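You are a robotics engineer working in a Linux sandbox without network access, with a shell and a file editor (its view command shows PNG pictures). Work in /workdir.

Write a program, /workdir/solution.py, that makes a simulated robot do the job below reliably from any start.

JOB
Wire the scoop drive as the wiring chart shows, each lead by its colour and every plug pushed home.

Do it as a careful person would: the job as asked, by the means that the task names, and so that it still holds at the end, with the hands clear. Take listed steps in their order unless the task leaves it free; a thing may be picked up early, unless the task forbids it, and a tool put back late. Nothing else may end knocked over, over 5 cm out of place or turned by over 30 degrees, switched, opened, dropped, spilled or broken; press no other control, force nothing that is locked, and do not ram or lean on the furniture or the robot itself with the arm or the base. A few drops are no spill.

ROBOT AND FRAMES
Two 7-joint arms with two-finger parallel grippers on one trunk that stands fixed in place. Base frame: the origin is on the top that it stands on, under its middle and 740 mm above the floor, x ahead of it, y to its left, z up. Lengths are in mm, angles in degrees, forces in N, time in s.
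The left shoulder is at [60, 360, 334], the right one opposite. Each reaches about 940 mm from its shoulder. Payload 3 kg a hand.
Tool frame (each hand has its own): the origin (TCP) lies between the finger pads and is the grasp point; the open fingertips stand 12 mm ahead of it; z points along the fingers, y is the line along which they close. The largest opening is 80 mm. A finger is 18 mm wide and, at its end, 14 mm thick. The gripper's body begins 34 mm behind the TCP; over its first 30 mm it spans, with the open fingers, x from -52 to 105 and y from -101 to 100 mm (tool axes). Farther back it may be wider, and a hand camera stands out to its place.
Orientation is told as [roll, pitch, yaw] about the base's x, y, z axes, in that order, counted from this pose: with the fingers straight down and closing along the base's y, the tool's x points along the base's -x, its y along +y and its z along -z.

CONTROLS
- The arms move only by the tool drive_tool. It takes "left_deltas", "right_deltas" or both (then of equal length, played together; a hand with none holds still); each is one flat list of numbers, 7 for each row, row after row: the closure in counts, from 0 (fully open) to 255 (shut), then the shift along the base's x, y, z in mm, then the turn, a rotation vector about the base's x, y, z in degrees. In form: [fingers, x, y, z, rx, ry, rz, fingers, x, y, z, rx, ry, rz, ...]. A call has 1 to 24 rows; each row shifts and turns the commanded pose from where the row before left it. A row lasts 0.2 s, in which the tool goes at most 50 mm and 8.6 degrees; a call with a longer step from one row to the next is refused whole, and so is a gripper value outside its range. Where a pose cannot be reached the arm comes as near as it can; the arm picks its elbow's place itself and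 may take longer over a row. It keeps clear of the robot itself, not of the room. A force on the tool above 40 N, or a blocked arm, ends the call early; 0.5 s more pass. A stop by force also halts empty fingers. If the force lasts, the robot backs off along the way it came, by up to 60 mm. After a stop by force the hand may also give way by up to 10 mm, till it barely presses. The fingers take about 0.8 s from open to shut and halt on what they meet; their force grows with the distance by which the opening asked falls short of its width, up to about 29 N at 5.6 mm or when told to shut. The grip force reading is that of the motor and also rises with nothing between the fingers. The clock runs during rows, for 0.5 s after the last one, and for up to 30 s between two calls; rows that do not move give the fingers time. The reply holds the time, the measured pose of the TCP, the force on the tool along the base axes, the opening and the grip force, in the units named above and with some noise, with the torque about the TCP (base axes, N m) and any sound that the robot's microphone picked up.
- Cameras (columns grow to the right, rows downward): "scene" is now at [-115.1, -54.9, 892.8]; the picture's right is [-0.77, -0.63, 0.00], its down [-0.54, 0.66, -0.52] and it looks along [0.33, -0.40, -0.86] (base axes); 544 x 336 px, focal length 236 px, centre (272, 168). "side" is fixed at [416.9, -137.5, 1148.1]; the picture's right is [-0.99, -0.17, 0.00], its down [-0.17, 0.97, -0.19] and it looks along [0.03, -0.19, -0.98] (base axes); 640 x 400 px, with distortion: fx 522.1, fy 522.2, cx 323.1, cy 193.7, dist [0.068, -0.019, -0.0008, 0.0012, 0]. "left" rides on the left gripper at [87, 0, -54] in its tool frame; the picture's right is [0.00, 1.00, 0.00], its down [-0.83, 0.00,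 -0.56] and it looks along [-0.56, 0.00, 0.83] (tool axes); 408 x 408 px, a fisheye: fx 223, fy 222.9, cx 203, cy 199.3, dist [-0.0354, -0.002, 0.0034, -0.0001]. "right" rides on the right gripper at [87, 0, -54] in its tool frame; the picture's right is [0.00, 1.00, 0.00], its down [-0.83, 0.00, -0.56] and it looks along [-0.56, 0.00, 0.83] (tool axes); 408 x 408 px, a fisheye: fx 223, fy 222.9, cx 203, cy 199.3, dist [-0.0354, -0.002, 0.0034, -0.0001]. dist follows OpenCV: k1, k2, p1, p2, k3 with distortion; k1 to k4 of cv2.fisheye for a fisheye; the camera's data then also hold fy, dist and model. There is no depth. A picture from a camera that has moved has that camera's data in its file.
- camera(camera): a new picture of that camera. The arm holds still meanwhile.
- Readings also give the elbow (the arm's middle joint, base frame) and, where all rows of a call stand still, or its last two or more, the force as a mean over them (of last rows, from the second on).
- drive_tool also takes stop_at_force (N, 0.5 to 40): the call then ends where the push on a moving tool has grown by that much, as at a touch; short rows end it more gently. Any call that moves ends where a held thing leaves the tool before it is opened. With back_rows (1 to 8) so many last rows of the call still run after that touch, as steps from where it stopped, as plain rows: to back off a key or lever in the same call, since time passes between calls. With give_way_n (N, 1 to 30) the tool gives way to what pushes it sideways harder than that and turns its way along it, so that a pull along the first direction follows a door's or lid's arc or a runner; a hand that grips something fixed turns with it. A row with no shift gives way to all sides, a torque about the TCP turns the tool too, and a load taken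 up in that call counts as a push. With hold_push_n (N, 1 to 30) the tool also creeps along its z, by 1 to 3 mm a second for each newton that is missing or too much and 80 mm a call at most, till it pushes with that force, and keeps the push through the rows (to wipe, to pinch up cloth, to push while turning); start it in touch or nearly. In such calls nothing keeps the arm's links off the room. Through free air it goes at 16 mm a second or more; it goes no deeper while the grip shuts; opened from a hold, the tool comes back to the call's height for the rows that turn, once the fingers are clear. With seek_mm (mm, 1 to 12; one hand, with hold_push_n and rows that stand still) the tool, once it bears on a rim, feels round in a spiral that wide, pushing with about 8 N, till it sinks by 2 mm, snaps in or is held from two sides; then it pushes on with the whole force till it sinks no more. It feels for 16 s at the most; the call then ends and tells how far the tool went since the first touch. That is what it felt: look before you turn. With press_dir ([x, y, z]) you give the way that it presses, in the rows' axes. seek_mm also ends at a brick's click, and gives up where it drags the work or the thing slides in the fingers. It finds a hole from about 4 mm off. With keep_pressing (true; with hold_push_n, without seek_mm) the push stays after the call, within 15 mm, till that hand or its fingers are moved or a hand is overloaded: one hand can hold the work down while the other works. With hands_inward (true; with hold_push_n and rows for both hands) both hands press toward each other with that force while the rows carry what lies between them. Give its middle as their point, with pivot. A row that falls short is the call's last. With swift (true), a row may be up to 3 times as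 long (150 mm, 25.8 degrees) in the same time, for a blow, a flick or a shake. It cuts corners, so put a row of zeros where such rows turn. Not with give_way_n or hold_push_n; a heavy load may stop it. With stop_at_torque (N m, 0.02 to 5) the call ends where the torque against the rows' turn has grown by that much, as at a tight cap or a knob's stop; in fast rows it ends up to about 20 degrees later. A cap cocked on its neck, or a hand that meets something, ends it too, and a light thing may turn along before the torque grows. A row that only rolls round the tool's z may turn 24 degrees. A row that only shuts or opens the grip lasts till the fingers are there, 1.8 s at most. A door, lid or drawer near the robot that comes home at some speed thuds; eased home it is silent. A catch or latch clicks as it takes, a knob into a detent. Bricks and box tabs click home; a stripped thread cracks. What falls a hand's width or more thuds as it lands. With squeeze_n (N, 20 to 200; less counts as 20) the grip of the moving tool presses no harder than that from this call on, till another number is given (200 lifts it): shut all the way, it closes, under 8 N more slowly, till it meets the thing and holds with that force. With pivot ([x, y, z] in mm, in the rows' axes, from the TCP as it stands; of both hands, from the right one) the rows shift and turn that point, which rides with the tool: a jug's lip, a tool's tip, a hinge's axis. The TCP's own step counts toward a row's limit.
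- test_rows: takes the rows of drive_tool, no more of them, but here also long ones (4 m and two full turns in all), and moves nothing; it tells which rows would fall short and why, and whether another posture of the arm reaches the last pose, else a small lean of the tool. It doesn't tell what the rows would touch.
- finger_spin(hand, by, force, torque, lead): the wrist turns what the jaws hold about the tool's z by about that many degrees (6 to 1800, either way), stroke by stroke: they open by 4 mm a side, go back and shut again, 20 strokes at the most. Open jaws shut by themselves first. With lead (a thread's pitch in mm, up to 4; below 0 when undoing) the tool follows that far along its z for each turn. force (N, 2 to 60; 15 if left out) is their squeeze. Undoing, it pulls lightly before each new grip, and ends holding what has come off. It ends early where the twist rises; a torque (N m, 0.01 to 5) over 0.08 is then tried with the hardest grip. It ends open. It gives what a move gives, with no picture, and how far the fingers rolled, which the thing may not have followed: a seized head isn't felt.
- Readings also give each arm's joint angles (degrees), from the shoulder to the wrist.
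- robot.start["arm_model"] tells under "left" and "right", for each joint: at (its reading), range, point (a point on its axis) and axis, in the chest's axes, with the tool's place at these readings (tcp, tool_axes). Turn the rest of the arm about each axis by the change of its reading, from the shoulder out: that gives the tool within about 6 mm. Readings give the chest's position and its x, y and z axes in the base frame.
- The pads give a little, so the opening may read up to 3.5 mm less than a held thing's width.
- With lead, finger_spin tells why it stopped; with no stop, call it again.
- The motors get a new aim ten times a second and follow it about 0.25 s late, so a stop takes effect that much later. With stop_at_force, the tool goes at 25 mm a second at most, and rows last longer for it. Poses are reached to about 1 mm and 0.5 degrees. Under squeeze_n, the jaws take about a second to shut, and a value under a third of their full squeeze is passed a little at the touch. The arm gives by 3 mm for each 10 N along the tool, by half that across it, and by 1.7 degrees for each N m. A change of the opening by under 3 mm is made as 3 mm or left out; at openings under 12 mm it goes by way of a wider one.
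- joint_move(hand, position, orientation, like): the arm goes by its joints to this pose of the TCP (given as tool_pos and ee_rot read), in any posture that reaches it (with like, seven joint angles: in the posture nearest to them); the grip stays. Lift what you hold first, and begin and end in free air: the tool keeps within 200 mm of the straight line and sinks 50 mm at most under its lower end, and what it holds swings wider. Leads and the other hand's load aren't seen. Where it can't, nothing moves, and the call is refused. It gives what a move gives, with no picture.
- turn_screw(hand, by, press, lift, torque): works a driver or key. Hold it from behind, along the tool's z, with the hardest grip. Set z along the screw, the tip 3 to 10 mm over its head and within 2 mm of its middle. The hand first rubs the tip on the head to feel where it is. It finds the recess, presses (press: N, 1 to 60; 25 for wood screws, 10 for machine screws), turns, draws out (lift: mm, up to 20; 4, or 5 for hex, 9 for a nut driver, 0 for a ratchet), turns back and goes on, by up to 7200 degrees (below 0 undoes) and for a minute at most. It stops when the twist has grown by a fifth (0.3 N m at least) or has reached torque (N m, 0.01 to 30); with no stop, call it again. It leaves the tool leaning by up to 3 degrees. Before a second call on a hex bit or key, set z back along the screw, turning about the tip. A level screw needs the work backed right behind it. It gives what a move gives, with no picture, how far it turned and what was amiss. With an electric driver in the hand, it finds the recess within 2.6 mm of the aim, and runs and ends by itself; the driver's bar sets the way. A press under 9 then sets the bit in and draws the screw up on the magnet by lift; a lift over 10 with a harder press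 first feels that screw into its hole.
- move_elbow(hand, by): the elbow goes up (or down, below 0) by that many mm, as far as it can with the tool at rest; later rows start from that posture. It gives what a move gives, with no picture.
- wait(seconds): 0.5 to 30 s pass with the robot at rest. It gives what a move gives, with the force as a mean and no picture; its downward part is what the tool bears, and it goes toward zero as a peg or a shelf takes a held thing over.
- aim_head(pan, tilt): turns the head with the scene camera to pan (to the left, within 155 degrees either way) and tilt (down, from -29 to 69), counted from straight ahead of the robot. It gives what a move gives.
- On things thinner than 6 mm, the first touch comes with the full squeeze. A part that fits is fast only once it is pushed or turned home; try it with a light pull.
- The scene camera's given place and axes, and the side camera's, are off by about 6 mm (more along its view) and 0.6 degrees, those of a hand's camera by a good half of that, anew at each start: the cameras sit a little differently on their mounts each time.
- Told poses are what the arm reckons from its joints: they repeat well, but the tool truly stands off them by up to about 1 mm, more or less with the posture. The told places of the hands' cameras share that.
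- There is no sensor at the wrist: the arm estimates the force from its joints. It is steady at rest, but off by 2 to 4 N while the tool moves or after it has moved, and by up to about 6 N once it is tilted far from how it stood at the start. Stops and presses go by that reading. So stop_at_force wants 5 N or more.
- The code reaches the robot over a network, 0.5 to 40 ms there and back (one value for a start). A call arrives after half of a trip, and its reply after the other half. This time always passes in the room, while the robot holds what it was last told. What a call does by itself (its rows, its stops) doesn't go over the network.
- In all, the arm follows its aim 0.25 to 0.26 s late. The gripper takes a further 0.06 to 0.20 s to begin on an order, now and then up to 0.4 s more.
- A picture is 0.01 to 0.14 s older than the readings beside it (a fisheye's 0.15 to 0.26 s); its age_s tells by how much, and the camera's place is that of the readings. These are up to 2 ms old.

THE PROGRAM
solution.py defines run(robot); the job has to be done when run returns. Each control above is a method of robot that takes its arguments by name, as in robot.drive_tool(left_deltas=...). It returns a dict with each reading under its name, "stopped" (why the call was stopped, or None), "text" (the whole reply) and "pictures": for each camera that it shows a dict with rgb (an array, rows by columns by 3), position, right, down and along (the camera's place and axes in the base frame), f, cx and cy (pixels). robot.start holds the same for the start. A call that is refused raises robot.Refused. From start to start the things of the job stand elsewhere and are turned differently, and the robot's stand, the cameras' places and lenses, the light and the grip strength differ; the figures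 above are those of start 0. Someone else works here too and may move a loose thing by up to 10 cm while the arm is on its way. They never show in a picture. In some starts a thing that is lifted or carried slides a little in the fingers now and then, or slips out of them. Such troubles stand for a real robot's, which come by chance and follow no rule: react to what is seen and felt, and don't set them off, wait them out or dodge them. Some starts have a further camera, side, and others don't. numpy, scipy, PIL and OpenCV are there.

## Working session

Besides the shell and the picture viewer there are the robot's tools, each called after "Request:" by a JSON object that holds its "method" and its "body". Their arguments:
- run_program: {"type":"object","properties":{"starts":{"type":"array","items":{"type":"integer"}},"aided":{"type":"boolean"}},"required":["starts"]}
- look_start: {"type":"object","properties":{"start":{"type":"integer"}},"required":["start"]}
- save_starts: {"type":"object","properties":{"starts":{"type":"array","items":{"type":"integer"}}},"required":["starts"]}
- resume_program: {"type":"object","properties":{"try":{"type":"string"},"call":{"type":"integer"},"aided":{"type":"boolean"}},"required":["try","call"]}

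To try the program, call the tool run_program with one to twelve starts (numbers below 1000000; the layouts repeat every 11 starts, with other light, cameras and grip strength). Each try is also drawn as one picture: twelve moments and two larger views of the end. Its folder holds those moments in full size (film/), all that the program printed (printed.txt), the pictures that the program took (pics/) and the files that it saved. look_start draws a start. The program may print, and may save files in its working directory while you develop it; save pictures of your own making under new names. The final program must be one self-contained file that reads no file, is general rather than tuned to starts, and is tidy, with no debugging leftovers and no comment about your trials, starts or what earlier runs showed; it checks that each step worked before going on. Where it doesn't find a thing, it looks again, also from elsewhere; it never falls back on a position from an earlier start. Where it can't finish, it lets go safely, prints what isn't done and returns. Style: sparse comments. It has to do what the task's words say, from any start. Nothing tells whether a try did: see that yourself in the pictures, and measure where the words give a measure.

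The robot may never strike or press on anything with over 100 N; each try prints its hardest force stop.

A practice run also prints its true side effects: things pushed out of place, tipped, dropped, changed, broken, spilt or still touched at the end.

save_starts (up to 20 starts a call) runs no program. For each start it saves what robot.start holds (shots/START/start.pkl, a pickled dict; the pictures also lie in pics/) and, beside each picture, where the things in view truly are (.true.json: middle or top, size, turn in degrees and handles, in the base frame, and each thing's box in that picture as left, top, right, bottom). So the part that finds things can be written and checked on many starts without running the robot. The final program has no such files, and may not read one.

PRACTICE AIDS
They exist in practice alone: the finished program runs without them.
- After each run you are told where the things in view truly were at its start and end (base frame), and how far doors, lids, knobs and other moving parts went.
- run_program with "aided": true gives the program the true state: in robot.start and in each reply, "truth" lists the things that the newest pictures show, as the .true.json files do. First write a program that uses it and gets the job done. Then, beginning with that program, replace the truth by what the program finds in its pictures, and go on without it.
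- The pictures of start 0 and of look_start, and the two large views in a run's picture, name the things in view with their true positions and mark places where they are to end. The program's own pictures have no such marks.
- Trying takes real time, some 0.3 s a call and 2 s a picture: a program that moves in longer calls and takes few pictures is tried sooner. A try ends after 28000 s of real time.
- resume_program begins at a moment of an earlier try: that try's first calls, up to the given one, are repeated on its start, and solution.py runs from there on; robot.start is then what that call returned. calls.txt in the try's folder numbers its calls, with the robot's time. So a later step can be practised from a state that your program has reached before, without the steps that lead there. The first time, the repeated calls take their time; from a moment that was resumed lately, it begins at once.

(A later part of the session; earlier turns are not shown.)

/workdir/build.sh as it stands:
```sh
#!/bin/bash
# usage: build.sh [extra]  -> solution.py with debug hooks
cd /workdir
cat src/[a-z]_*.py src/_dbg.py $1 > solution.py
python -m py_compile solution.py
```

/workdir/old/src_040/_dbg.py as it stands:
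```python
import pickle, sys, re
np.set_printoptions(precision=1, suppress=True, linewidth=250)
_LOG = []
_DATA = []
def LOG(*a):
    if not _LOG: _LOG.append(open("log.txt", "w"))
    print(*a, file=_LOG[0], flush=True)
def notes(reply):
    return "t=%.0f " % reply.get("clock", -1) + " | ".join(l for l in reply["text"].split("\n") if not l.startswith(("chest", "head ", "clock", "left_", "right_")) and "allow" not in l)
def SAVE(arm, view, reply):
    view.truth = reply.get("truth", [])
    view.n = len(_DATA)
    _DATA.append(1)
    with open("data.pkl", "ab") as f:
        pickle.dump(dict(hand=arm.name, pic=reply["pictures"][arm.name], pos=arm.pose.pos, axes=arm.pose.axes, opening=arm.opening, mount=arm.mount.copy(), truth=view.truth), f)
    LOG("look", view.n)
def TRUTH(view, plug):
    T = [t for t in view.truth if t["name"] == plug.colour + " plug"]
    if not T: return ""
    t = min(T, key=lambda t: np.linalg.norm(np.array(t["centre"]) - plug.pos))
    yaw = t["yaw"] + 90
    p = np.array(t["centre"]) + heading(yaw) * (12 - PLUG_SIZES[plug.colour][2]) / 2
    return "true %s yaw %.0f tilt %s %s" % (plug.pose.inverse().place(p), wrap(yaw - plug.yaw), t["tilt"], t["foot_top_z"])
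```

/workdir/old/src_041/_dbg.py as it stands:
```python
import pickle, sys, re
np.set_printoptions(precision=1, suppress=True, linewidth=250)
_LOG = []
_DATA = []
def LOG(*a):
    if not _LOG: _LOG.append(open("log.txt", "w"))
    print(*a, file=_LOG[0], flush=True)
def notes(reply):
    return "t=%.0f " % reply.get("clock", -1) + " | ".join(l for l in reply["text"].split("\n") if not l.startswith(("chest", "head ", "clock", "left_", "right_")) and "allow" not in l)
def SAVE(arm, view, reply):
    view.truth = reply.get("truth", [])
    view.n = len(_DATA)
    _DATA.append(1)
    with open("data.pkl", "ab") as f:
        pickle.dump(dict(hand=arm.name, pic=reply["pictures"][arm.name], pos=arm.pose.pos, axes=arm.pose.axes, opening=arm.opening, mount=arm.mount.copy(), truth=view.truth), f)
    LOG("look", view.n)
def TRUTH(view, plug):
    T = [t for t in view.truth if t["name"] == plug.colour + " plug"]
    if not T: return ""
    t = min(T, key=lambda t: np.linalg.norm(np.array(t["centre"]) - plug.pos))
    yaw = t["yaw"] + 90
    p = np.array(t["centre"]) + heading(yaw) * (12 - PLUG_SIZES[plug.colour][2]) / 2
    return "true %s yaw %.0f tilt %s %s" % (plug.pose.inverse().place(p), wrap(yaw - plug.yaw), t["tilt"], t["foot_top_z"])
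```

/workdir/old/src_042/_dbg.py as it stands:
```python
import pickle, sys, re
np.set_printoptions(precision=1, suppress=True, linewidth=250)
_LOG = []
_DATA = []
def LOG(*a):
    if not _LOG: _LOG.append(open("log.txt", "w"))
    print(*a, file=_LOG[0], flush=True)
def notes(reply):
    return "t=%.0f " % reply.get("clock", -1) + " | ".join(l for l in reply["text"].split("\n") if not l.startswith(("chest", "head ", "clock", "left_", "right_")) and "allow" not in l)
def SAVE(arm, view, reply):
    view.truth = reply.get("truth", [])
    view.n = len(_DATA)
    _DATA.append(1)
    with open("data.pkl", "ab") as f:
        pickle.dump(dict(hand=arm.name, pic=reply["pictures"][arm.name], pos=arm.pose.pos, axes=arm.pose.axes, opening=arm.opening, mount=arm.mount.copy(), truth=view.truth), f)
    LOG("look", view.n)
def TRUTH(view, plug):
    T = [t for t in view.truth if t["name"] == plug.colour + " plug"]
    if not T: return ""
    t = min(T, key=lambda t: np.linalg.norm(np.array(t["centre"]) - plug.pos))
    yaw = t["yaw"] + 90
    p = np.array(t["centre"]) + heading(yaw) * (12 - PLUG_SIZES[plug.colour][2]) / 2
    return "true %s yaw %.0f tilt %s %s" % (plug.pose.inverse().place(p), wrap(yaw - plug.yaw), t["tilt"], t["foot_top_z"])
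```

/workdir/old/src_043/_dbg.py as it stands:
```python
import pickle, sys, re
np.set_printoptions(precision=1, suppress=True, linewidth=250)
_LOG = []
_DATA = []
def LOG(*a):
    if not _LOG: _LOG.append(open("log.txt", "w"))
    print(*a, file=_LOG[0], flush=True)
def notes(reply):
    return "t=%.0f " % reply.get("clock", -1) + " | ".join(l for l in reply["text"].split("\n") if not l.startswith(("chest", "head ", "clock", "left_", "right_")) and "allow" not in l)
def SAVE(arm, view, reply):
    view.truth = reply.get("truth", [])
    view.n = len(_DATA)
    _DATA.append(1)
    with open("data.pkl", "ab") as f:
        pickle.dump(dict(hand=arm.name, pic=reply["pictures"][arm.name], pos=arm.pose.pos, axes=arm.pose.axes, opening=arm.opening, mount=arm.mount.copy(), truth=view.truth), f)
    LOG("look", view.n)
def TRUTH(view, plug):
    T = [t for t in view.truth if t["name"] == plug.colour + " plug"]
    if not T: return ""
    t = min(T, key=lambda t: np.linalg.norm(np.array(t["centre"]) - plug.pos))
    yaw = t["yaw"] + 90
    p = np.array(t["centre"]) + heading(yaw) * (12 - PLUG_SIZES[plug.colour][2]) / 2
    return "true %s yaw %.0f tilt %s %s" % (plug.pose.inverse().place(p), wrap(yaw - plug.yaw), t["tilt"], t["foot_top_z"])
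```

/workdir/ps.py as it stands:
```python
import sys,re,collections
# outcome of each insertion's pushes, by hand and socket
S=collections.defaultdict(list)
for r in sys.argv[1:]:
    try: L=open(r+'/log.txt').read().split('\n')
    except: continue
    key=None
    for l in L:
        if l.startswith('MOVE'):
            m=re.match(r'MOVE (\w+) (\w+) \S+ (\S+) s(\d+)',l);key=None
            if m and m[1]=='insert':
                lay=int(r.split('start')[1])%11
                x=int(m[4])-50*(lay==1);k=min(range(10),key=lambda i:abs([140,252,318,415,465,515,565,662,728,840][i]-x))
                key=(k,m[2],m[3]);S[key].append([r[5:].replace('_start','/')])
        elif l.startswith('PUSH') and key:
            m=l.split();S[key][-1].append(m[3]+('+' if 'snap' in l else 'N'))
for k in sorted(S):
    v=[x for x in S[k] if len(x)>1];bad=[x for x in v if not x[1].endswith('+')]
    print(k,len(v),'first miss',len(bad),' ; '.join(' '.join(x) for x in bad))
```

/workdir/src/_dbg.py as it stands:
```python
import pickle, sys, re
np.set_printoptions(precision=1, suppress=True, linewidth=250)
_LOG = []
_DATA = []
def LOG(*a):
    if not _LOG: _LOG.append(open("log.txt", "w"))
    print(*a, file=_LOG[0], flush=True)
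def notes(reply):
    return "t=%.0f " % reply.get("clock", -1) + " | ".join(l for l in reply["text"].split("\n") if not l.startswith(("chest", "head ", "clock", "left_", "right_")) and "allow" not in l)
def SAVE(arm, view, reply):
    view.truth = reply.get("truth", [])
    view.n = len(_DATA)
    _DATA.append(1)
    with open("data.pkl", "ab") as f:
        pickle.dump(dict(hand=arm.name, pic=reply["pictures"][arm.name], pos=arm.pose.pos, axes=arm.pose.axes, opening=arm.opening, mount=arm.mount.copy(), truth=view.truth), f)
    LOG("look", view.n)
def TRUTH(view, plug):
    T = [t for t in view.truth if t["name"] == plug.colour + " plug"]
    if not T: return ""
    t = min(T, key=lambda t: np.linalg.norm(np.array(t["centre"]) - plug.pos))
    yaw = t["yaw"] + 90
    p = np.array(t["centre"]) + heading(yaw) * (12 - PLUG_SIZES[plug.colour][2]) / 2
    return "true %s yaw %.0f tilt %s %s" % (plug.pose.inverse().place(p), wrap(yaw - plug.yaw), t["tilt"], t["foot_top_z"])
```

```bash
cd /workdir; ./build.sh
```

```text
(no output)
```

Request:
{"method": "run_program", "body": {"starts": [165,199,167,168,169,170,171,194,173,174,175,178]}}

```text
start 165: the program ran to its end; ended at 613 s after 335 calls; force stops 5, the hardest at 40 N; side effects: none; picture: runs/049_start165/film.png
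truly, at the start (base frame, mm): red lead middle [143.0, -237.0, 4.0]; red plug middle [-14.0, -255.0, 7.0], turned 99.0 degrees; red plug middle [296.0, -208.0, 7.0], turned -81.0 degrees; orange lead middle [240.0, -241.0, 3.0]; orange plug middle [85.0, -225.0, 7.0], turned 84.0 degrees; orange plug middle [396.0, -256.0, 7.0], turned -96.0 degrees; black lead middle [650.0, -241.0, 3.0]; black plug middle [472.0, -196.0, 6.0], turned 76.0 degrees; black plug middle [827.0, -286.0, 6.0], turned -104.0 degrees; green lead middle [729.0, -311.0, 3.0]; green plug middle [543.0, -320.0, 6.0], turned 93.0 degrees; green plug middle [915.0, -302.0, 6.0], turned -87.0 degrees; blue lead middle [459.0, -407.0, 3.0]; blue plug middle [230.0, -396.0, 7.0], turned 87.0 degrees; blue plug middle [687.0, -418.0, 7.0], turned -93.0 degrees; wiring chart middle [496.0, 33.0, 140.0], turned 0.0 degrees
truly, at the end (base frame, mm): red lead middle [204.0, -247.0, 26.0]; red plug middle [140.0, -164.0, 34.0], turned 0.0 degrees; red plug middle [252.0, -164.0, 34.0], turned 0.0 degrees; orange lead middle [357.0, -248.0, 21.0]; orange plug middle [318.0, -164.0, 34.0], turned 0.0 degrees; orange plug middle [415.0, -165.0, 33.0], turned 0.0 degrees; black lead middle [569.0, -249.0, 18.0]; black plug middle [465.0, -163.0, 34.0], turned 0.0 degrees; black plug middle [662.0, -163.0, 34.0], turned 0.0 degrees; green lead middle [616.0, -250.0, 20.0]; green plug middle [515.0, -164.0, 34.0], turned 0.0 degrees; green plug middle [728.0, -165.0, 34.0], turned 0.0 degrees; blue lead middle [707.0, -263.0, 17.0]; blue plug middle [565.0, -162.0, 34.0], turned 0.0 degrees; blue plug middle [840.0, -162.0, 34.0], turned 0.0 degrees; wiring chart middle [496.0, 33.0, 140.0], turned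 0.0 degrees
truly, parts that move: stapler arm turns from 0 (shut) to 9 (open) degrees: -0 at the start, -0 to -0 on the way, -0 at the end

start 199: the program ran to its end; ended at 1451 s after 858 calls; force stops 0; side effects: none; picture: runs/049_start199/film.png
truly, at the start (base frame, mm): red lead middle [356.0, -360.0, 3.0]; red plug middle [207.0, -410.0, 7.0], turned 109.0 degrees; red plug middle [505.0, -310.0, 7.0], turned -71.0 degrees; orange lead middle [451.0, -242.0, 3.0]; orange plug middle [297.0, -274.0, 7.0], turned 102.0 degrees; orange plug middle [604.0, -211.0, 7.0], turned -78.0 degrees; black lead middle [670.0, -196.0, 3.0]; black plug middle [488.0, -211.0, 6.0], turned 95.0 degrees; black plug middle [853.0, -180.0, 6.0], turned -85.0 degrees; green lead middle [726.0, -285.0, 3.0]; green plug middle [541.0, -259.0, 6.0], turned 82.0 degrees; green plug middle [910.0, -310.0, 6.0], turned -98.0 degrees; blue lead middle [603.0, -378.0, 3.0]; blue plug middle [375.0, -398.0, 7.0], turned 95.0 degrees; blue plug middle [830.0, -358.0, 7.0], turned -85.0 degrees; wiring chart middle [512.0, 37.0, 140.0], turned 1.0 degrees
truly, at the end (base frame, mm): red lead middle [256.0, -246.0, 22.0]; red plug middle [190.0, -164.0, 34.0], turned 0.0 degrees; red plug middle [302.0, -164.0, 33.0], turned 0.0 degrees; orange lead middle [405.0, -247.0, 21.0]; orange plug middle [368.0, -164.0, 33.0], turned 0.0 degrees; orange plug middle [465.0, -164.0, 34.0], turned 0.0 degrees; black lead middle [619.0, -249.0, 18.0]; black plug middle [515.0, -163.0, 34.0], turned 0.0 degrees; black plug middle [712.0, -163.0, 34.0], turned 0.0 degrees; green lead middle [666.0, -250.0, 20.0]; green plug middle [565.0, -164.0, 34.0], turned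 1.0 degrees; green plug middle [778.0, -164.0, 34.0], turned 0.0 degrees; blue lead middle [520.0, -315.0, 10.0]; blue plug middle [324.0, -308.0, 7.0], turned 60.0 degrees; blue plug middle [615.0, -162.0, 34.0], turned 0.0 degrees; wiring chart middle [512.0, 37.0, 140.0], turned 1.0 degrees
truly, parts that move: stapler arm turns from 0 (shut) to 9 (open) degrees: -0 at the start, -0 to -0 on the way, -0 at the end
Not done: plugs that are not home: blue

start 167: the program ran to its end; ended at 831 s after 448 calls; force stops 1, the hardest at 40 N; side effects: none; picture: runs/049_start167/film.png
truly, at the start (base frame, mm): red lead middle [285.0, -449.0, 4.0]; red plug middle [129.0, -461.0, 7.0], turned 92.0 degrees; red plug middle [443.0, -456.0, 7.0], turned -94.0 degrees; orange lead middle [300.0, -263.0, 3.0]; orange plug middle [144.0, -273.0, 7.0], turned 94.0 degrees; orange plug middle [456.0, -250.0, 7.0], turned -85.0 degrees; black lead middle [672.0, -296.0, 7.0]; black plug middle [493.0, -269.0, 6.0], turned 72.0 degrees; black plug middle [849.0, -274.0, 7.0], turned -76.0 degrees; green lead middle [578.0, -329.0, 5.0]; green plug middle [395.0, -336.0, 6.0], turned 86.0 degrees; green plug middle [762.0, -310.0, 6.0], turned -87.0 degrees; blue lead middle [532.0, -448.0, 3.0]; blue plug middle [305.0, -464.0, 7.0], turned 93.0 degrees; blue plug middle [760.0, -438.0, 7.0], turned -86.0 degrees; wiring chart middle [490.0, -16.0, 140.0], turned 0.0 degrees
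truly, at the end (base frame, mm): red lead middle [211.0, -295.0, 21.0]; red plug middle [141.0, -215.0, 34.0], turned 2.0 degrees; red plug middle [252.0, -214.0, 34.0], turned 0.0 degrees; orange lead middle [357.0, -298.0, 26.0]; orange plug middle [318.0, -214.0, 35.0], turned 0.0 degrees; orange plug middle [415.0, -214.0, 34.0], turned 0.0 degrees; black lead middle [569.0, -299.0, 18.0]; black plug middle [465.0, -213.0, 34.0], turned 0.0 degrees; black plug middle [662.0, -213.0, 34.0], turned 0.0 degrees; green lead middle [613.0, -298.0, 18.0]; green plug middle [515.0, -214.0, 34.0], turned 0.0 degrees; green plug middle [728.0, -214.0, 34.0], turned 0.0 degrees; blue lead middle [707.0, -313.0, 17.0]; blue plug middle [565.0, -212.0, 34.0], turned 0.0 degrees; blue plug middle [840.0, -212.0, 34.0], turned 0.0 degrees; wiring chart middle [490.0, -19.0, 140.0], turned 1.0 degrees
truly, parts that move: stapler arm turns from 0 (shut) to 9 (open) degrees: -0 at the start, -0 to -0 on the way, -0 at the end

start 168: the program ran to its end; ended at 606 s after 344 calls; force stops 3, the hardest at 40 N; side effects: none; picture: runs/049_start168/film.png
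truly, at the start (base frame, mm): red lead middle [149.0, -214.0, 5.0]; red plug middle [-9.0, -205.0, 7.0], turned 88.0 degrees; red plug middle [305.0, -214.0, 7.0], turned -92.0 degrees; orange lead middle [276.0, -245.0, 3.0]; orange plug middle [127.0, -197.0, 7.0], turned 72.0 degrees; orange plug middle [425.0, -294.0, 7.0], turned -108.0 degrees; black lead middle [739.0, -240.0, 3.0]; black plug middle [556.0, -257.0, 6.0], turned 92.0 degrees; black plug middle [918.0, -205.0, 6.0], turned -77.0 degrees; green lead middle [601.0, -279.0, 3.0]; green plug middle [420.0, -231.0, 6.0], turned 75.0 degrees; green plug middle [781.0, -328.0, 6.0], turned -105.0 degrees; blue lead middle [429.0, -367.0, 3.0]; blue plug middle [201.0, -371.0, 7.0], turned 91.0 degrees; blue plug middle [658.0, -362.0, 7.0], turned -89.0 degrees; wiring chart middle [518.0, 38.0, 140.0], turned 0.0 degrees
truly, at the end (base frame, mm): red lead middle [205.0, -247.0, 26.0]; red plug middle [140.0, -164.0, 34.0], turned 0.0 degrees; red plug middle [252.0, -164.0, 34.0], turned 0.0 degrees; orange lead middle [357.0, -248.0, 24.0]; orange plug middle [318.0, -164.0, 34.0], turned 0.0 degrees; orange plug middle [415.0, -164.0, 34.0], turned 0.0 degrees; black lead middle [569.0, -249.0, 18.0]; black plug middle [465.0, -163.0, 34.0], turned 0.0 degrees; black plug middle [662.0, -163.0, 34.0], turned 0.0 degrees; green lead middle [616.0, -249.0, 20.0]; green plug middle [515.0, -164.0, 34.0], turned 0.0 degrees; green plug middle [728.0, -164.0, 34.0], turned 0.0 degrees; blue lead middle [706.0, -263.0, 17.0]; blue plug middle [565.0, -162.0, 34.0], turned 0.0 degrees; blue plug middle [840.0, -162.0, 34.0], turned 0.0 degrees; wiring chart middle [518.0, 38.0, 140.0], turned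 0.0 degrees
truly, parts that move: stapler arm turns from 0 (shut) to 9 (open) degrees: -0 at the start, -0 to -0 on the way, -0 at the end

start 169: the program ran to its end; ended at 1025 s after 565 calls; force stops 4, the hardest at 40 N; side effects: none; picture: runs/049_start169/film.png
truly, at the start (base frame, mm): red lead middle [155.0, -218.0, 3.0]; red plug middle [-1.0, -204.0, 7.0], turned 85.0 degrees; red plug middle [311.0, -232.0, 7.0], turned -95.0 degrees; orange lead middle [295.0, -206.0, 3.0]; orange plug middle [140.0, -182.0, 7.0], turned 81.0 degrees; orange plug middle [450.0, -229.0, 7.0], turned -99.0 degrees; black lead middle [706.0, -210.0, 3.0]; black plug middle [524.0, -214.0, 6.0], turned 91.0 degrees; black plug middle [889.0, -206.0, 6.0], turned -89.0 degrees; green lead middle [645.0, -357.0, 4.0]; green plug middle [463.0, -321.0, 6.0], turned 80.0 degrees; green plug middle [825.0, -402.0, 6.0], turned -105.0 degrees; blue lead middle [444.0, -360.0, 3.0]; blue plug middle [219.0, -398.0, 7.0], turned 101.0 degrees; blue plug middle [663.0, -304.0, 7.0], turned -74.0 degrees; wiring chart middle [490.0, 34.0, 140.0], turned 0.0 degrees
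truly, at the end (base frame, mm): red lead middle [206.0, -247.0, 24.0]; red plug middle [140.0, -164.0, 34.0], turned 0.0 degrees; red plug middle [252.0, -164.0, 34.0], turned 1.0 degrees; orange lead middle [359.0, -248.0, 21.0]; orange plug middle [318.0, -164.0, 34.0], turned 0.0 degrees; orange plug middle [415.0, -164.0, 33.0], turned 0.0 degrees; black lead middle [570.0, -248.0, 18.0]; black plug middle [465.0, -163.0, 34.0], turned 0.0 degrees; black plug middle [662.0, -163.0, 34.0], turned 0.0 degrees; green lead middle [626.0, -250.0, 22.0]; green plug middle [515.0, -164.0, 34.0], turned 0.0 degrees; green plug middle [728.0, -164.0, 34.0], turned 0.0 degrees; blue lead middle [707.0, -262.0, 16.0]; blue plug middle [565.0, -162.0, 34.0], turned 0.0 degrees; blue plug middle [840.0, -162.0, 34.0], turned 0.0 degrees; wiring chart middle [490.0, 34.0, 140.0], turned 0.0 degrees
truly, parts that move: stapler arm turns from 0 (shut) to 9 (open) degrees: -0 at the start, -0 to -0 on the way, -0 at the end

start 170: the program ran to its end; ended at 638 s after 342 calls; force stops 0; side effects: none; picture: runs/049_start170/film.png
truly, at the start (base frame, mm): red lead middle [317.0, -265.0, 3.0]; red plug middle [166.0, -308.0, 7.0], turned 106.0 degrees; red plug middle [468.0, -223.0, 7.0], turned -74.0 degrees; orange lead middle [262.0, -187.0, 3.0]; orange plug middle [106.0, -193.0, 7.0], turned 92.0 degrees; orange plug middle [419.0, -181.0, 7.0], turned -88.0 degrees; black lead middle [627.0, -354.0, 3.0]; black plug middle [444.0, -347.0, 6.0], turned 88.0 degrees; black plug middle [810.0, -363.0, 6.0], turned -93.0 degrees; green lead middle [742.0, -323.0, 4.0]; green plug middle [563.0, -372.0, 6.0], turned 105.0 degrees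; green plug middle [922.0, -275.0, 6.0], turned -75.0 degrees; blue lead middle [421.0, -386.0, 3.0]; blue plug middle [193.0, -393.0, 7.0], turned 92.0 degrees; blue plug middle [649.0, -379.0, 7.0], turned -88.0 degrees; wiring chart middle [490.0, 34.0, 140.0], turned 0.0 degrees
truly, at the end (base frame, mm): red lead middle [206.0, -247.0, 26.0]; red plug middle [140.0, -164.0, 34.0], turned 0.0 degrees; red plug middle [252.0, -164.0, 34.0], turned 0.0 degrees; orange lead middle [360.0, -248.0, 25.0]; orange plug middle [318.0, -164.0, 34.0], turned 1.0 degrees; orange plug middle [415.0, -164.0, 35.0], turned 0.0 degrees; black lead middle [569.0, -249.0, 19.0]; black plug middle [465.0, -163.0, 34.0], turned 0.0 degrees; black plug middle [662.0, -163.0, 34.0], turned 0.0 degrees; green lead middle [615.0, -248.0, 19.0]; green plug middle [515.0, -164.0, 35.0], turned 0.0 degrees; green plug middle [728.0, -164.0, 33.0], turned 0.0 degrees; blue lead middle [707.0, -263.0, 17.0]; blue plug middle [565.0, -162.0, 34.0], turned 0.0 degrees; blue plug middle [840.0, -162.0, 34.0], turned 0.0 degrees; wiring chart middle [490.0, 34.0, 140.0], turned 0.0 degrees
truly, parts that move: stapler arm turns from 0 (shut) to 9 (open) degrees: -0 at the start, -0 to -0 on the way, -0 at the end

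start 171: the program ran to its end; ended at 816 s after 421 calls; force stops 1, the hardest at 40 N; side effects: none; picture: runs/049_start171/film.png
truly, at the start (base frame, mm): red lead middle [337.0, -374.0, 3.0]; red plug middle [181.0, -389.0, 7.0], turned 96.0 degrees; red plug middle [493.0, -358.0, 7.0], turned -84.0 degrees; orange lead middle [297.0, -218.0, 3.0]; orange plug middle [145.0, -254.0, 7.0], turned 103.0 degrees; orange plug middle [450.0, -182.0, 7.0], turned -77.0 degrees; black lead middle [743.0, -238.0, 3.0]; black plug middle [562.0, -264.0, 6.0], turned 98.0 degrees; black plug middle [924.0, -213.0, 6.0], turned -82.0 degrees; green lead middle [678.0, -307.0, 3.0]; green plug middle [492.0, -307.0, 6.0], turned 90.0 degrees; green plug middle [865.0, -307.0, 6.0], turned -90.0 degrees; blue lead middle [538.0, -409.0, 3.0]; blue plug middle [310.0, -400.0, 7.0], turned 88.0 degrees; blue plug middle [766.0, -418.0, 7.0], turned -92.0 degrees; wiring chart middle [490.0, 34.0, 140.0], turned 0.0 degrees
truly, at the end (base frame, mm): red lead middle [206.0, -247.0, 26.0]; red plug middle [140.0, -164.0, 34.0], turned 0.0 degrees; red plug middle [252.0, -164.0, 34.0], turned 0.0 degrees; orange lead middle [357.0, -248.0, 25.0]; orange plug middle [318.0, -164.0, 34.0], turned 0.0 degrees; orange plug middle [415.0, -164.0, 34.0], turned 0.0 degrees; black lead middle [569.0, -249.0, 18.0]; black plug middle [465.0, -163.0, 34.0], turned 0.0 degrees; black plug middle [662.0, -163.0, 34.0], turned 0.0 degrees; green lead middle [615.0, -249.0, 21.0]; green plug middle [515.0, -164.0, 34.0], turned 0.0 degrees; green plug middle [728.0, -164.0, 34.0], turned 0.0 degrees; blue lead middle [707.0, -263.0, 18.0]; blue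 plug middle [565.0, -162.0, 34.0], turned 0.0 degrees; blue plug middle [840.0, -162.0, 34.0], turned 0.0 degrees; wiring chart middle [490.0, 34.0, 140.0], turned 0.0 degrees
truly, parts that move: stapler arm turns from 0 (shut) to 9 (open) degrees: -0 at the start, -0 to -0 on the way, -0 at the end

start 194: the program ran to its end; ended at 938 s after 515 calls; force stops 0; side effects: none; picture: runs/049_start194/film.png
truly, at the start (base frame, mm): red lead middle [355.0, -390.0, 5.0]; red plug middle [199.0, -375.0, 7.0], turned 82.0 degrees; red plug middle [510.0, -418.0, 7.0], turned -98.0 degrees; orange lead middle [341.0, -207.0, 3.0]; orange plug middle [185.0, -192.0, 7.0], turned 85.0 degrees; orange plug middle [497.0, -222.0, 7.0], turned -95.0 degrees; black lead middle [624.0, -271.0, 3.0]; black plug middle [441.0, -259.0, 6.0], turned 86.0 degrees; black plug middle [806.0, -284.0, 6.0], turned -94.0 degrees; green lead middle [657.0, -191.0, 3.0]; green plug middle [471.0, -187.0, 6.0], turned 89.0 degrees; green plug middle [844.0, -195.0, 6.0], turned -91.0 degrees; blue lead middle [494.0, -401.0, 3.0]; blue plug middle [266.0, -386.0, 7.0], turned 86.0 degrees; blue plug middle [722.0, -415.0, 7.0], turned -94.0 degrees; wiring chart middle [490.0, 34.0, 140.0], turned 0.0 degrees
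truly, at the end (base frame, mm): red lead middle [209.0, -247.0, 24.0]; red plug middle [140.0, -164.0, 33.0], turned 0.0 degrees; red plug middle [252.0, -164.0, 34.0], turned 0.0 degrees; orange lead middle [357.0, -248.0, 26.0]; orange plug middle [318.0, -165.0, 35.0], turned 0.0 degrees; orange plug middle [415.0, -164.0, 34.0], turned 0.0 degrees; black lead middle [567.0, -249.0, 18.0]; black plug middle [465.0, -163.0, 34.0], turned 0.0 degrees; black plug middle [662.0, -163.0, 34.0], turned 0.0 degrees; green lead middle [618.0, -239.0, 17.0]; green plug middle [515.0, -164.0, 34.0], turned 0.0 degrees; green plug middle [728.0, -164.0, 34.0], turned 0.0 degrees; blue lead middle [707.0, -263.0, 17.0]; blue plug middle [565.0, -162.0, 34.0], turned 0.0 degrees; blue plug middle [840.0, -162.0, 34.0], turned 0.0 degrees; wiring chart middle [490.0, 34.0, 140.0], turned 0.0 degrees
truly, parts that move: stapler arm turns from 0 (shut) to 9 (open) degrees: -0 at the start, -0 to -0 on the way, -0 at the end

start 173: the program ran to its end; ended at 843 s after 450 calls; force stops 0; side effects: none; picture: runs/049_start173/film.png
truly, at the start (base frame, mm): red lead middle [167.0, -197.0, 3.0]; red plug middle [9.0, -203.0, 7.0], turned 92.0 degrees; red plug middle [324.0, -197.0, 7.0], turned -93.0 degrees; orange lead middle [241.0, -249.0, 4.0]; orange plug middle [106.0, -181.0, 11.0], turned 52.0 degrees; orange plug middle [395.0, -260.0, 7.0], turned -81.0 degrees; black lead middle [702.0, -258.0, 3.0]; black plug middle [519.0, -259.0, 6.0], turned 90.0 degrees; black plug middle [885.0, -258.0, 6.0], turned -90.0 degrees; green lead middle [636.0, -361.0, 3.0]; green plug middle [452.0, -332.0, 6.0], turned 81.0 degrees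; green plug middle [821.0, -389.0, 6.0], turned -99.0 degrees; blue lead middle [473.0, -371.0, 3.0]; blue plug middle [245.0, -355.0, 7.0], turned 86.0 degrees; blue plug middle [701.0, -387.0, 7.0], turned -94.0 degrees; wiring chart middle [490.0, 34.0, 140.0], turned 0.0 degrees
truly, at the end (base frame, mm): red lead middle [212.0, -246.0, 26.0]; red plug middle [140.0, -164.0, 34.0], turned 0.0 degrees; red plug middle [252.0, -164.0, 34.0], turned 0.0 degrees; orange lead middle [358.0, -248.0, 23.0]; orange plug middle [318.0, -164.0, 34.0], turned 0.0 degrees; orange plug middle [415.0, -164.0, 34.0], turned 0.0 degrees; black lead middle [556.0, -245.0, 20.0]; black plug middle [464.0, -163.0, 34.0], turned -4.0 degrees; black plug middle [662.0, -163.0, 34.0], turned -1.0 degrees; green lead middle [616.0, -249.0, 20.0]; green plug middle [515.0, -164.0, 34.0], turned 0.0 degrees; green plug middle [728.0, -164.0, 34.0], turned 0.0 degrees; blue lead middle [707.0, -263.0, 17.0]; blue plug middle [565.0, -162.0, 34.0], turned 0.0 degrees; blue plug middle [840.0, -162.0, 34.0], turned 0.0 degrees; wiring chart middle [490.0, 34.0, 140.0], turned 0.0 degrees
truly, parts that move: stapler arm turns from 0 (shut) to 9 (open) degrees: -0 at the start, -0 to -0 on the way, -0 at the end

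start 174: the program ran to its end; ended at 577 s after 323 calls; force stops 4, the hardest at 40 N; side effects: none; picture: runs/049_start174/film.png
truly, at the start (base frame, mm): red lead middle [184.0, -250.0, 3.0]; red plug middle [32.0, -212.0, 7.0], turned 76.0 degrees; red plug middle [336.0, -289.0, 7.0], turned -104.0 degrees; orange lead middle [277.0, -238.0, 3.0]; orange plug middle [122.0, -215.0, 7.0], turned 82.0 degrees; orange plug middle [432.0, -260.0, 7.0], turned -98.0 degrees; black lead middle [630.0, -272.0, 3.0]; black plug middle [451.0, -312.0, 6.0], turned 103.0 degrees; black plug middle [808.0, -231.0, 6.0], turned -77.0 degrees; green lead middle [743.0, -297.0, 3.0]; green plug middle [557.0, -305.0, 6.0], turned 92.0 degrees; green plug middle [930.0, -290.0, 6.0], turned -88.0 degrees; blue lead middle [564.0, -387.0, 3.0]; blue plug middle [336.0, -406.0, 7.0], turned 95.0 degrees; blue plug middle [792.0, -369.0, 7.0], turned -85.0 degrees; wiring chart middle [490.0, 34.0, 140.0], turned 0.0 degrees
truly, at the end (base frame, mm): red lead middle [206.0, -247.0, 26.0]; red plug middle [140.0, -164.0, 34.0], turned 0.0 degrees; red plug middle [252.0, -164.0, 35.0], turned 0.0 degrees; orange lead middle [357.0, -248.0, 22.0]; orange plug middle [318.0, -164.0, 34.0], turned 0.0 degrees; orange plug middle [415.0, -164.0, 34.0], turned 0.0 degrees; black lead middle [569.0, -249.0, 18.0]; black plug middle [465.0, -163.0, 34.0], turned 0.0 degrees; black plug middle [662.0, -163.0, 34.0], turned 0.0 degrees; green lead middle [616.0, -249.0, 21.0]; green plug middle [515.0, -164.0, 34.0], turned 0.0 degrees; green plug middle [728.0, -164.0, 34.0], turned 0.0 degrees; blue lead middle [707.0, -263.0, 17.0]; blue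 plug middle [565.0, -162.0, 34.0], turned 0.0 degrees; blue plug middle [840.0, -162.0, 34.0], turned 0.0 degrees; wiring chart middle [490.0, 34.0, 140.0], turned 0.0 degrees
truly, parts that move: stapler arm turns from 0 (shut) to 9 (open) degrees: -0 at the start, -0 to -0 on the way, -0 at the end

start 175: the program ran to its end; ended at 617 s after 329 calls; force stops 0; side effects: none; picture: runs/049_start175/film.png
truly, at the start (base frame, mm): red lead middle [146.0, -203.0, 5.0]; red plug middle [-11.0, -181.0, 7.0], turned 85.0 degrees; red plug middle [301.0, -210.0, 7.0], turned -95.0 degrees; orange lead middle [282.0, -247.0, 3.0]; orange plug middle [135.0, -191.0, 7.0], turned 69.0 degrees; orange plug middle [429.0, -302.0, 7.0], turned -111.0 degrees; black lead middle [588.0, -251.0, 3.0]; black plug middle [405.0, -249.0, 6.0], turned 89.0 degrees; black plug middle [771.0, -253.0, 6.0], turned -91.0 degrees; green lead middle [723.0, -314.0, 3.0]; green plug middle [541.0, -354.0, 6.0], turned 103.0 degrees; green plug middle [905.0, -273.0, 6.0], turned -77.0 degrees; blue lead middle [564.0, -390.0, 3.0]; blue plug middle [336.0, -368.0, 7.0], turned 84.0 degrees; blue plug middle [791.0, -413.0, 7.0], turned -96.0 degrees; wiring chart middle [495.0, 35.0, 140.0], turned 1.0 degrees
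truly, at the end (base frame, mm): red lead middle [205.0, -247.0, 27.0]; red plug middle [140.0, -164.0, 34.0], turned 0.0 degrees; red plug middle [252.0, -164.0, 34.0], turned 0.0 degrees; orange lead middle [357.0, -248.0, 25.0]; orange plug middle [318.0, -164.0, 34.0], turned 0.0 degrees; orange plug middle [415.0, -164.0, 33.0], turned 0.0 degrees; black lead middle [569.0, -249.0, 18.0]; black plug middle [465.0, -163.0, 34.0], turned 0.0 degrees; black plug middle [662.0, -163.0, 34.0], turned 0.0 degrees; green lead middle [616.0, -248.0, 18.0]; green plug middle [515.0, -164.0, 34.0], turned 0.0 degrees; green plug middle [728.0, -164.0, 34.0], turned 0.0 degrees; blue lead middle [707.0, -263.0, 17.0]; blue plug middle [565.0, -162.0, 34.0], turned 0.0 degrees; blue plug middle [840.0, -162.0, 34.0], turned 0.0 degrees; wiring chart middle [495.0, 35.0, 140.0], turned 1.0 degrees
truly, parts that move: stapler arm turns from 0 (shut) to 9 (open) degrees: -0 at the start, -0 to -0 on the way, -0 at the end

start 178: the program ran to its end; ended at 675 s after 372 calls; force stops 3, the hardest at 40 N; side effects: none; picture: runs/049_start178/film.png
truly, at the start (base frame, mm): red lead middle [285.0, -449.0, 4.0]; red plug middle [129.0, -461.0, 7.0], turned 92.0 degrees; red plug middle [443.0, -456.0, 7.0], turned -94.0 degrees; orange lead middle [300.0, -263.0, 3.0]; orange plug middle [144.0, -273.0, 7.0], turned 94.0 degrees; orange plug middle [456.0, -250.0, 7.0], turned -85.0 degrees; black lead middle [672.0, -296.0, 7.0]; black plug middle [493.0, -269.0, 6.0], turned 72.0 degrees; black plug middle [849.0, -274.0, 7.0], turned -76.0 degrees; green lead middle [578.0, -329.0, 5.0]; green plug middle [395.0, -336.0, 6.0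], turned 86.0 degrees; green plug middle [762.0, -310.0, 6.0], turned -87.0 degrees; blue lead middle [532.0, -448.0, 3.0]; blue plug middle [305.0, -464.0, 7.0], turned 93.0 degrees; blue plug middle [760.0, -438.0, 7.0], turned -86.0 degrees; wiring chart middle [490.0, -16.0, 140.0], turned 0.0 degrees
truly, at the end (base frame, mm): red lead middle [205.0, -297.0, 21.0]; red plug middle [141.0, -214.0, 34.0], turned 2.0 degrees; red plug middle [252.0, -214.0, 34.0], turned 0.0 degrees; orange lead middle [357.0, -298.0, 27.0]; orange plug middle [318.0, -214.0, 34.0], turned 0.0 degrees; orange plug middle [415.0, -215.0, 35.0], turned 0.0 degrees; black lead middle [570.0, -299.0, 18.0]; black plug middle [465.0, -213.0, 34.0], turned 0.0 degrees; black plug middle [662.0, -213.0, 34.0], turned 0.0 degrees; green lead middle [613.0, -298.0, 19.0]; green plug middle [515.0, -214.0, 34.0], turned 0.0 degrees; green plug middle [728.0, -214.0, 34.0], turned 0.0 degrees; blue lead middle [707.0, -313.0, 17.0]; blue plug middle [565.0, -212.0, 34.0], turned 0.0 degrees; blue plug middle [840.0, -212.0, 34.0], turned 0.0 degrees; wiring chart middle [490.0, -16.0, 140.0], turned 0.0 degrees
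truly, parts that move: stapler arm turns from 0 (shut) to 9 (open) degrees: -0 at the start, -0 to -0 on the way, -0 at the end
```

```bash
cd /workdir; ./lg.sh runs/049_start199 | cut -c1-170; for s in 165 168 169 174 178 167 171; do grep -h -i "force.*above\|too high\|force stop\|overload" runs/049_start$s/log.txt | sed "s/'press_dir': \[[^]]*\]//" | cut -c1-210 | head -5; done
```

```text
== runs/049_start199
relocate red (505,160,19) s303 via (781,168,7) v-29 |c 0.72 L2.6
rake red (471,207,-171) s191 via (471,144,0) v4
relocate red (470,142,168) s191 via (396,144,177) v-6 |c 0.72 L1.8
insert red (396,144,178) leftR s191 via (348,132,175) v55 -> (418,140,6) |c 0.78 L2.3 |p-1.3+
rake orange (603,61,12) s465 via (604,144,0) v-30
rake black (499,90,149) s515 via (499,132,0) v-53
insert orange (293,124,173) s368 via (312,120,173) v22 -> (594,145,5) |c 0.73 L0.1 |p-0.4+
insert orange (600,136,8) s465 via (600,136,8) v11 |c 0.75 L14.7 |p-2.3+
insert black (491,121,173) s515 via (491,121,173) v-6 -> (786,53,38) |c 0.79 L1.6 |p-1.7+
rake black (790,76,32) s712 via (790,120,0) v7
insert black (792,118,17) s712 via (792,118,17) v39 |c 0.92 L2.3 |p0.5+
insert green (539,153,179) s565 via (539,153,179) v9 -> (849,156,9) |c 0.65 L15.0 |rim |p-0.4+
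insert red (409,172,3) s303 via (409,172,3) v-6 |c 0.70 L25.7 |p0.4+
relocate green (847,174,1) rightC s778 via (840,144,11) v-24 |c 0.93 L8.0
insert green (841,145,12) s778 via (841,145,12) v33 |c 0.79 L6.6 |p0.7+
insert blue (827,209,-3) s891 via (708,156,5) v19 -> (524,164,165) |c 0.80 L4.1 |p4.1 NO
SETBACK the fingers did not close on the plug [612. -191.8 41. ] 16.6 [12. 33. 9. 129. 34. -2. -107.]
relocate blue (267,182,169) rightC s615 via (301,168,166) v-47 |c 0.98 L0.4
relocate blue (300,169,167) rightF s615 via (324,156,164) v-31 |c 0.78 L0.2
relocate blue (325,155,157) s615 via (312,120,153) v-89 |c 0.76 L0.1 |rim
relocate blue (311,121,149) rightC s615 via (324,156,154) v-141 |c 0.96 L5.2
relocate blue (326,159,155) s615 via (324,120,151) v-106 |c 0.78 L0.1 |rim
relocate blue (321,124,151) rightC s615 via (300,156,158) v-141 |c 1.00 L4.0
SETBACK something is in the fingers way [370.9 -302.8 26.2] 20.0 [21. 14. -6. 161. 34. 17. -171.]
relocate blue (320,124,150) rightC s615 via (325,168,157) v-188 |c 0.97 L5.0
SETBACK something is in the fingers way [371.3 -302.4 26.3] 20.0 [46. 17. -29. 159. 50. 22. -181.]
relocate blue (320,124,152) s615 via (324,156,155) v-202 |c 0.66 L3.7 |rim
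relocate blue (327,159,150) s615 via (324,120,146) v-146 |c 0.76 L0.1 |rim
relocate blue (322,121,147) s615 via (324,156,150) v-142 |c 0.66 L3.6 |rim
relocate blue (326,158,150) s615 via (324,120,146) v-146 |c 0.76 L0.2 |rim
relocate blue (320,124,148) s615 via (324,156,151) v-135 |c 0.63 L2.9 |rim
relocate blue (326,159,149) s615 via (324,120,145) v-154 |c 0.76 L0.1 |rim
relocate blue (323,123,145) s615 via (324,156,149) v-154 |c 0.68 L3.3 |rim
relocate blue (326,159,149) s615 via (324,120,145) v-154 |c 0.75 L0.1 |rim
relocate blue (322,121,147) s615 via (324,156,150) v-142 |c 0.63 L2.8 |rim
relocate blue (327,160,150) s615 via (324,120,146) v-147 |c 0.77 L0.1 |rim
relocate blue (319,126,150) s615 via (325,168,154) v-221 |c 0.67 L2.1 |rim
relocate blue (327,172,153) s615 via (324,120,148) v-132 |c 0.75 L0.1
relocate blue (322,125,149) s615 via (324,156,152) v-127 |c 0.66 L2.2 |rim
relocate blue (327,159,150) s615 via (324,120,146) v-146 |c 0.77 L0.2 |rim
relocate blue (323,122,145) s615 via (324,156,149) v-155 |c 0.69 L3.5 |rim
relocate blue (327,158,148) s615 via (324,120,144) v-162 |c 0.75 L0.1 |rim
relocate blue (325,121,141) s615 via (324,156,145) v-184 |c 0.66 L2.0 |rim
relocate blue (326,159,145) s615 via (312,120,142) v-184 |c 0.77 L0.1 |rim
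relocate blue (307,124,145) s615 via (324,144,146) v-258 |c 0.64 L5.6 |rim
relocate blue (328,146,146) s615 via (324,120,143) v-167 |c 0.75 L0.2
relocate blue (322,122,144) s615 via (324,156,148) v-163 |c 0.65 L4.0 |rim
relocate blue (327,161,148) s615 via (324,120,144) v-162 |c 0.77 L0.1
relocate blue (323,123,145) s615 via (336,156,148) v-155 |c 0.67 L4.4 |rim
relocate blue (338,160,147) s615 via (324,120,144) v-165 |c 0.78 L0.2
relocate blue (321,122,145) s615 via (324,156,149) v-155 |c 0.65 L3.7 |rim
relocate blue (326,159,149) s615 via (324,120,145) v-154 |c 0.76 L0.1 |rim
relocate blue (320,124,148) s615 via (324,156,151) v-235 |c 0.64 L2.6 |rim
INSPECT False [1:0 1:0 1:1 1:-1 1:-1 1:0 1:0 1:0 0:6 0:-101]
RESEAT blue 615.0 5.900000000000034 |p0.7+
INSPECT False [1:-1 1:1 1:2 1:0 1:-1 1:0 1:0 1:0 1:0 0:-100]
END [blue] t=1451 
```

```bash
cd /workdir; python ps.py runs/049_*; grep -h "squeeze_n" runs/049_start165/log.txt | sed "s/'press_dir': \[[^]]*\]//" | cut -c1-250
```

```text
(0, 'red', 'leftR') 13 first miss 1 049/169 9.8N 10.0N
(1, 'red', 'leftR') 11 first miss 1 049/174 3.1N 4.8+
(1, 'red', 'right') 1 first miss 0 
(2, 'orange', 'right') 12 first miss 2 049/169 6.5N 1.0+ ; 049/173 4.3N -0.9+
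(3, 'orange', 'right') 12 first miss 1 049/178 -5.4N 4.9N 3.5+
(4, 'black', 'right') 12 first miss 0 
(5, 'green', 'right') 13 first miss 0 
(6, 'blue', 'right') 11 first miss 1 049/165 2.3N -2.5+
(7, 'black', 'right') 12 first miss 0 
(8, 'green', 'right') 14 first miss 1 049/169 2.3N
(9, 'blue', 'right') 12 first miss 1 049/199 4.1N
left 9 {'hold_push_n': 29.0, , 'squeeze_n': 20.0} [ 326.2 -320.8   13.1] [0.1, 7.5, -12.5] 12.7 [-0.2, 1.8, 2.0] [61. 61.  9. 71. -2. 53. 55.] stopped in row 7 (left hand): the force on the tool passed its limit at 40 N (the readings are from after t
left 3 {'squeeze_n': 200.0} [ 326.5 -320.9   24.1] [0.1, 7.5, -12.5] 12.4 [-0.2, -1.1, -0.6] [61. 60.  9. 71. -2. 54. 55.] None t=147 stops so far: 1, the hardest at 40 N
left 9 {'hold_push_n': 29.0, , 'squeeze_n': 20.0} [ 328.3 -373.4   14. ] [0.4, 8.6, 160.0] 12.4 [-1.1, 8.8, 28.0] [  70.   66.    1.   63.  -11.   46. -122.] None t=213 stops so far: 1, the hardest at 40 N
left 3 {'squeeze_n': 200.0} [ 327.2 -371.9   14.2] [0.2, 8.4, 160.0] 12.2 [2.1, -0.7, 7.2] [  70.   66.    2.   63.  -11.   46. -122.] None t=214 stops so far: 1, the hardest at 40 N
right 9 {'hold_push_n': 29.0, , 'squeeze_n': 20.0} [ 427.6 -303.2   14.2] [-0.1, -12.0, 170.0] 12.7 [-0.9, 1.8, -1.0] [  13.   20.   -3.  151.   15.   21. -175.] stopped in row 4 (right hand): the force on the tool passed its limit at 40 N (the readi
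right 3 {'squeeze_n': 200.0} [ 426.9 -303.3   25.6] [-0.1, -12.0, 170.0] 12.4 [0.3, 1.7, -2.8] [  13.   18.   -4.  151.   14.   22. -174.] None t=305 stops so far: 2, the hardest at 40 N
right 9 {'hold_push_n': 29.0, , 'squeeze_n': 20.0} [ 502.4 -387.8   13.9] [0.3, -12.2, -29.9] 12.7 [-8.8, -1.8, 29.5] [ 12.  28. -20. 148. -36.  -7.  62.] None t=343 stops so far: 2, the hardest at 40 N
right 3 {'squeeze_n': 200.0} [ 501.3 -387.3   14.9] [0.1, -12.1, -29.9] 12.4 [-2.9, 0.2, 0.6] [ 12.  28. -20. 148. -36.  -7.  62.] None t=344 stops so far: 2, the hardest at 40 N
right 9 {'hold_push_n': 29.0, , 'squeeze_n': 20.0} [ 472.3 -270.3   14.1] [0.0, -12.1, -169.3] 18.4 [-2.7, 1.1, 0.6] [  13.   24.   -1.  142.    2.   26. -180.] stopped in row 5 (right hand): the force on the tool passed its limit at 40 N (the readin
right 3 {'squeeze_n': 200.0} [ 472.  -270.5   25.8] [0.0, -12.1, -169.2] 18.4 [-2.4, -0.8, -0.7] [  13.   22.   -1.  142.    1.   28. -180.] None t=404 stops so far: 3, the hardest at 40 N
right 9 {'hold_push_n': 29.0, , 'squeeze_n': 20.0} [ 754.6 -295.2   17.2] [-0.2, -12.4, 6.7] 18.4 [-11.4, 0.5, 28.4] [ 23.  51. -18.  97.  32.  24. -22.] None t=439 stops so far: 3, the hardest at 40 N
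right 3 {'squeeze_n': 200.0} [ 754.5 -295.4   17.6] [-0.1, -12.3, 6.7] 18.2 [-0.3, 1.1, 6.3] [ 23.  51. -18.  97.  31.  24. -22.] None t=440 stops so far: 3, the hardest at 40 N
right 9 {'hold_push_n': 29.0, , 'squeeze_n': 20.0} [ 547.4 -319.6   14. ] [0.0, -11.7, -178.2] 16.3 [-11.9, 0.5, 28.4] [  16.   31.  -10.  128.   12.   33. -185.] None t=472 stops so far: 3, the hardest at 40 N
right 3 {'squeeze_n': 200.0} [ 545.5 -320.    14.2] [0.3, -12.1, -177.9] 16.1 [-1.7, 1.3, 0.4] [  16.   31.  -10.  129.   11.   33. -185.] None t=473 stops so far: 3, the hardest at 40 N
right 9 {'hold_push_n': 29.0, , 'squeeze_n': 20.0} [ 797.3 -320.6   13.9] [0.0, -12.5, 2.6] 16.6 [-10.4, -2.5, 29.6] [ 9. 55. -7. 87. 11. 26. -6.] None t=508 stops so far: 3, the hardest at 40 N
right 3 {'squeeze_n': 200.0} [ 796.6 -320.5   14.1] [0.1, -12.5, 2.6] 16.1 [0.5, -0.4, 8.3] [ 9. 55. -6. 87. 11. 26. -6.] None t=509 stops so far: 3, the hardest at 40 N
right 9 {'hold_push_n': 29.0, , 'squeeze_n': 20.0} [ 684.6 -419.3   14.2] [0.5, -12.3, -1.3] 15.6 [-3.5, 0.3, 2.4] [ -4.  41.  -0. 115.   8.  11. -11.] stopped in row 5 (right hand): the force on the tool passed its limit at 40 N (the readings are fr
right 3 {'squeeze_n': 200.0} [ 684.3 -419.5   25.3] [0.5, -12.3, -1.3] 15.4 [-2.4, 0.4, 0.7] [ -4.  40.  -0. 116.   8.  12. -11.] None t=544 stops so far: 4, the hardest at 40 N
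right 9 {'hold_push_n': 29.0, , 'squeeze_n': 20.0} [ 499.5 -376.8   14.1] [-0.3, -11.6, -176.7] 15.6 [-1.6, 0.6, -0.6] [  -7.   26.    4.  138.   -6.   27. -181.] stopped in row 6 (right hand): the force on the tool passed its limit at 40 N (the read
right 3 {'squeeze_n': 200.0} [ 498.9 -377.    25.2] [-0.3, -11.6, -176.6] 15.4 [-2.1, 1.3, -2.2] [  -7.   24.    4.  139.   -6.   29. -181.] None t=575 stops so far: 5, the hardest at 40 N
```

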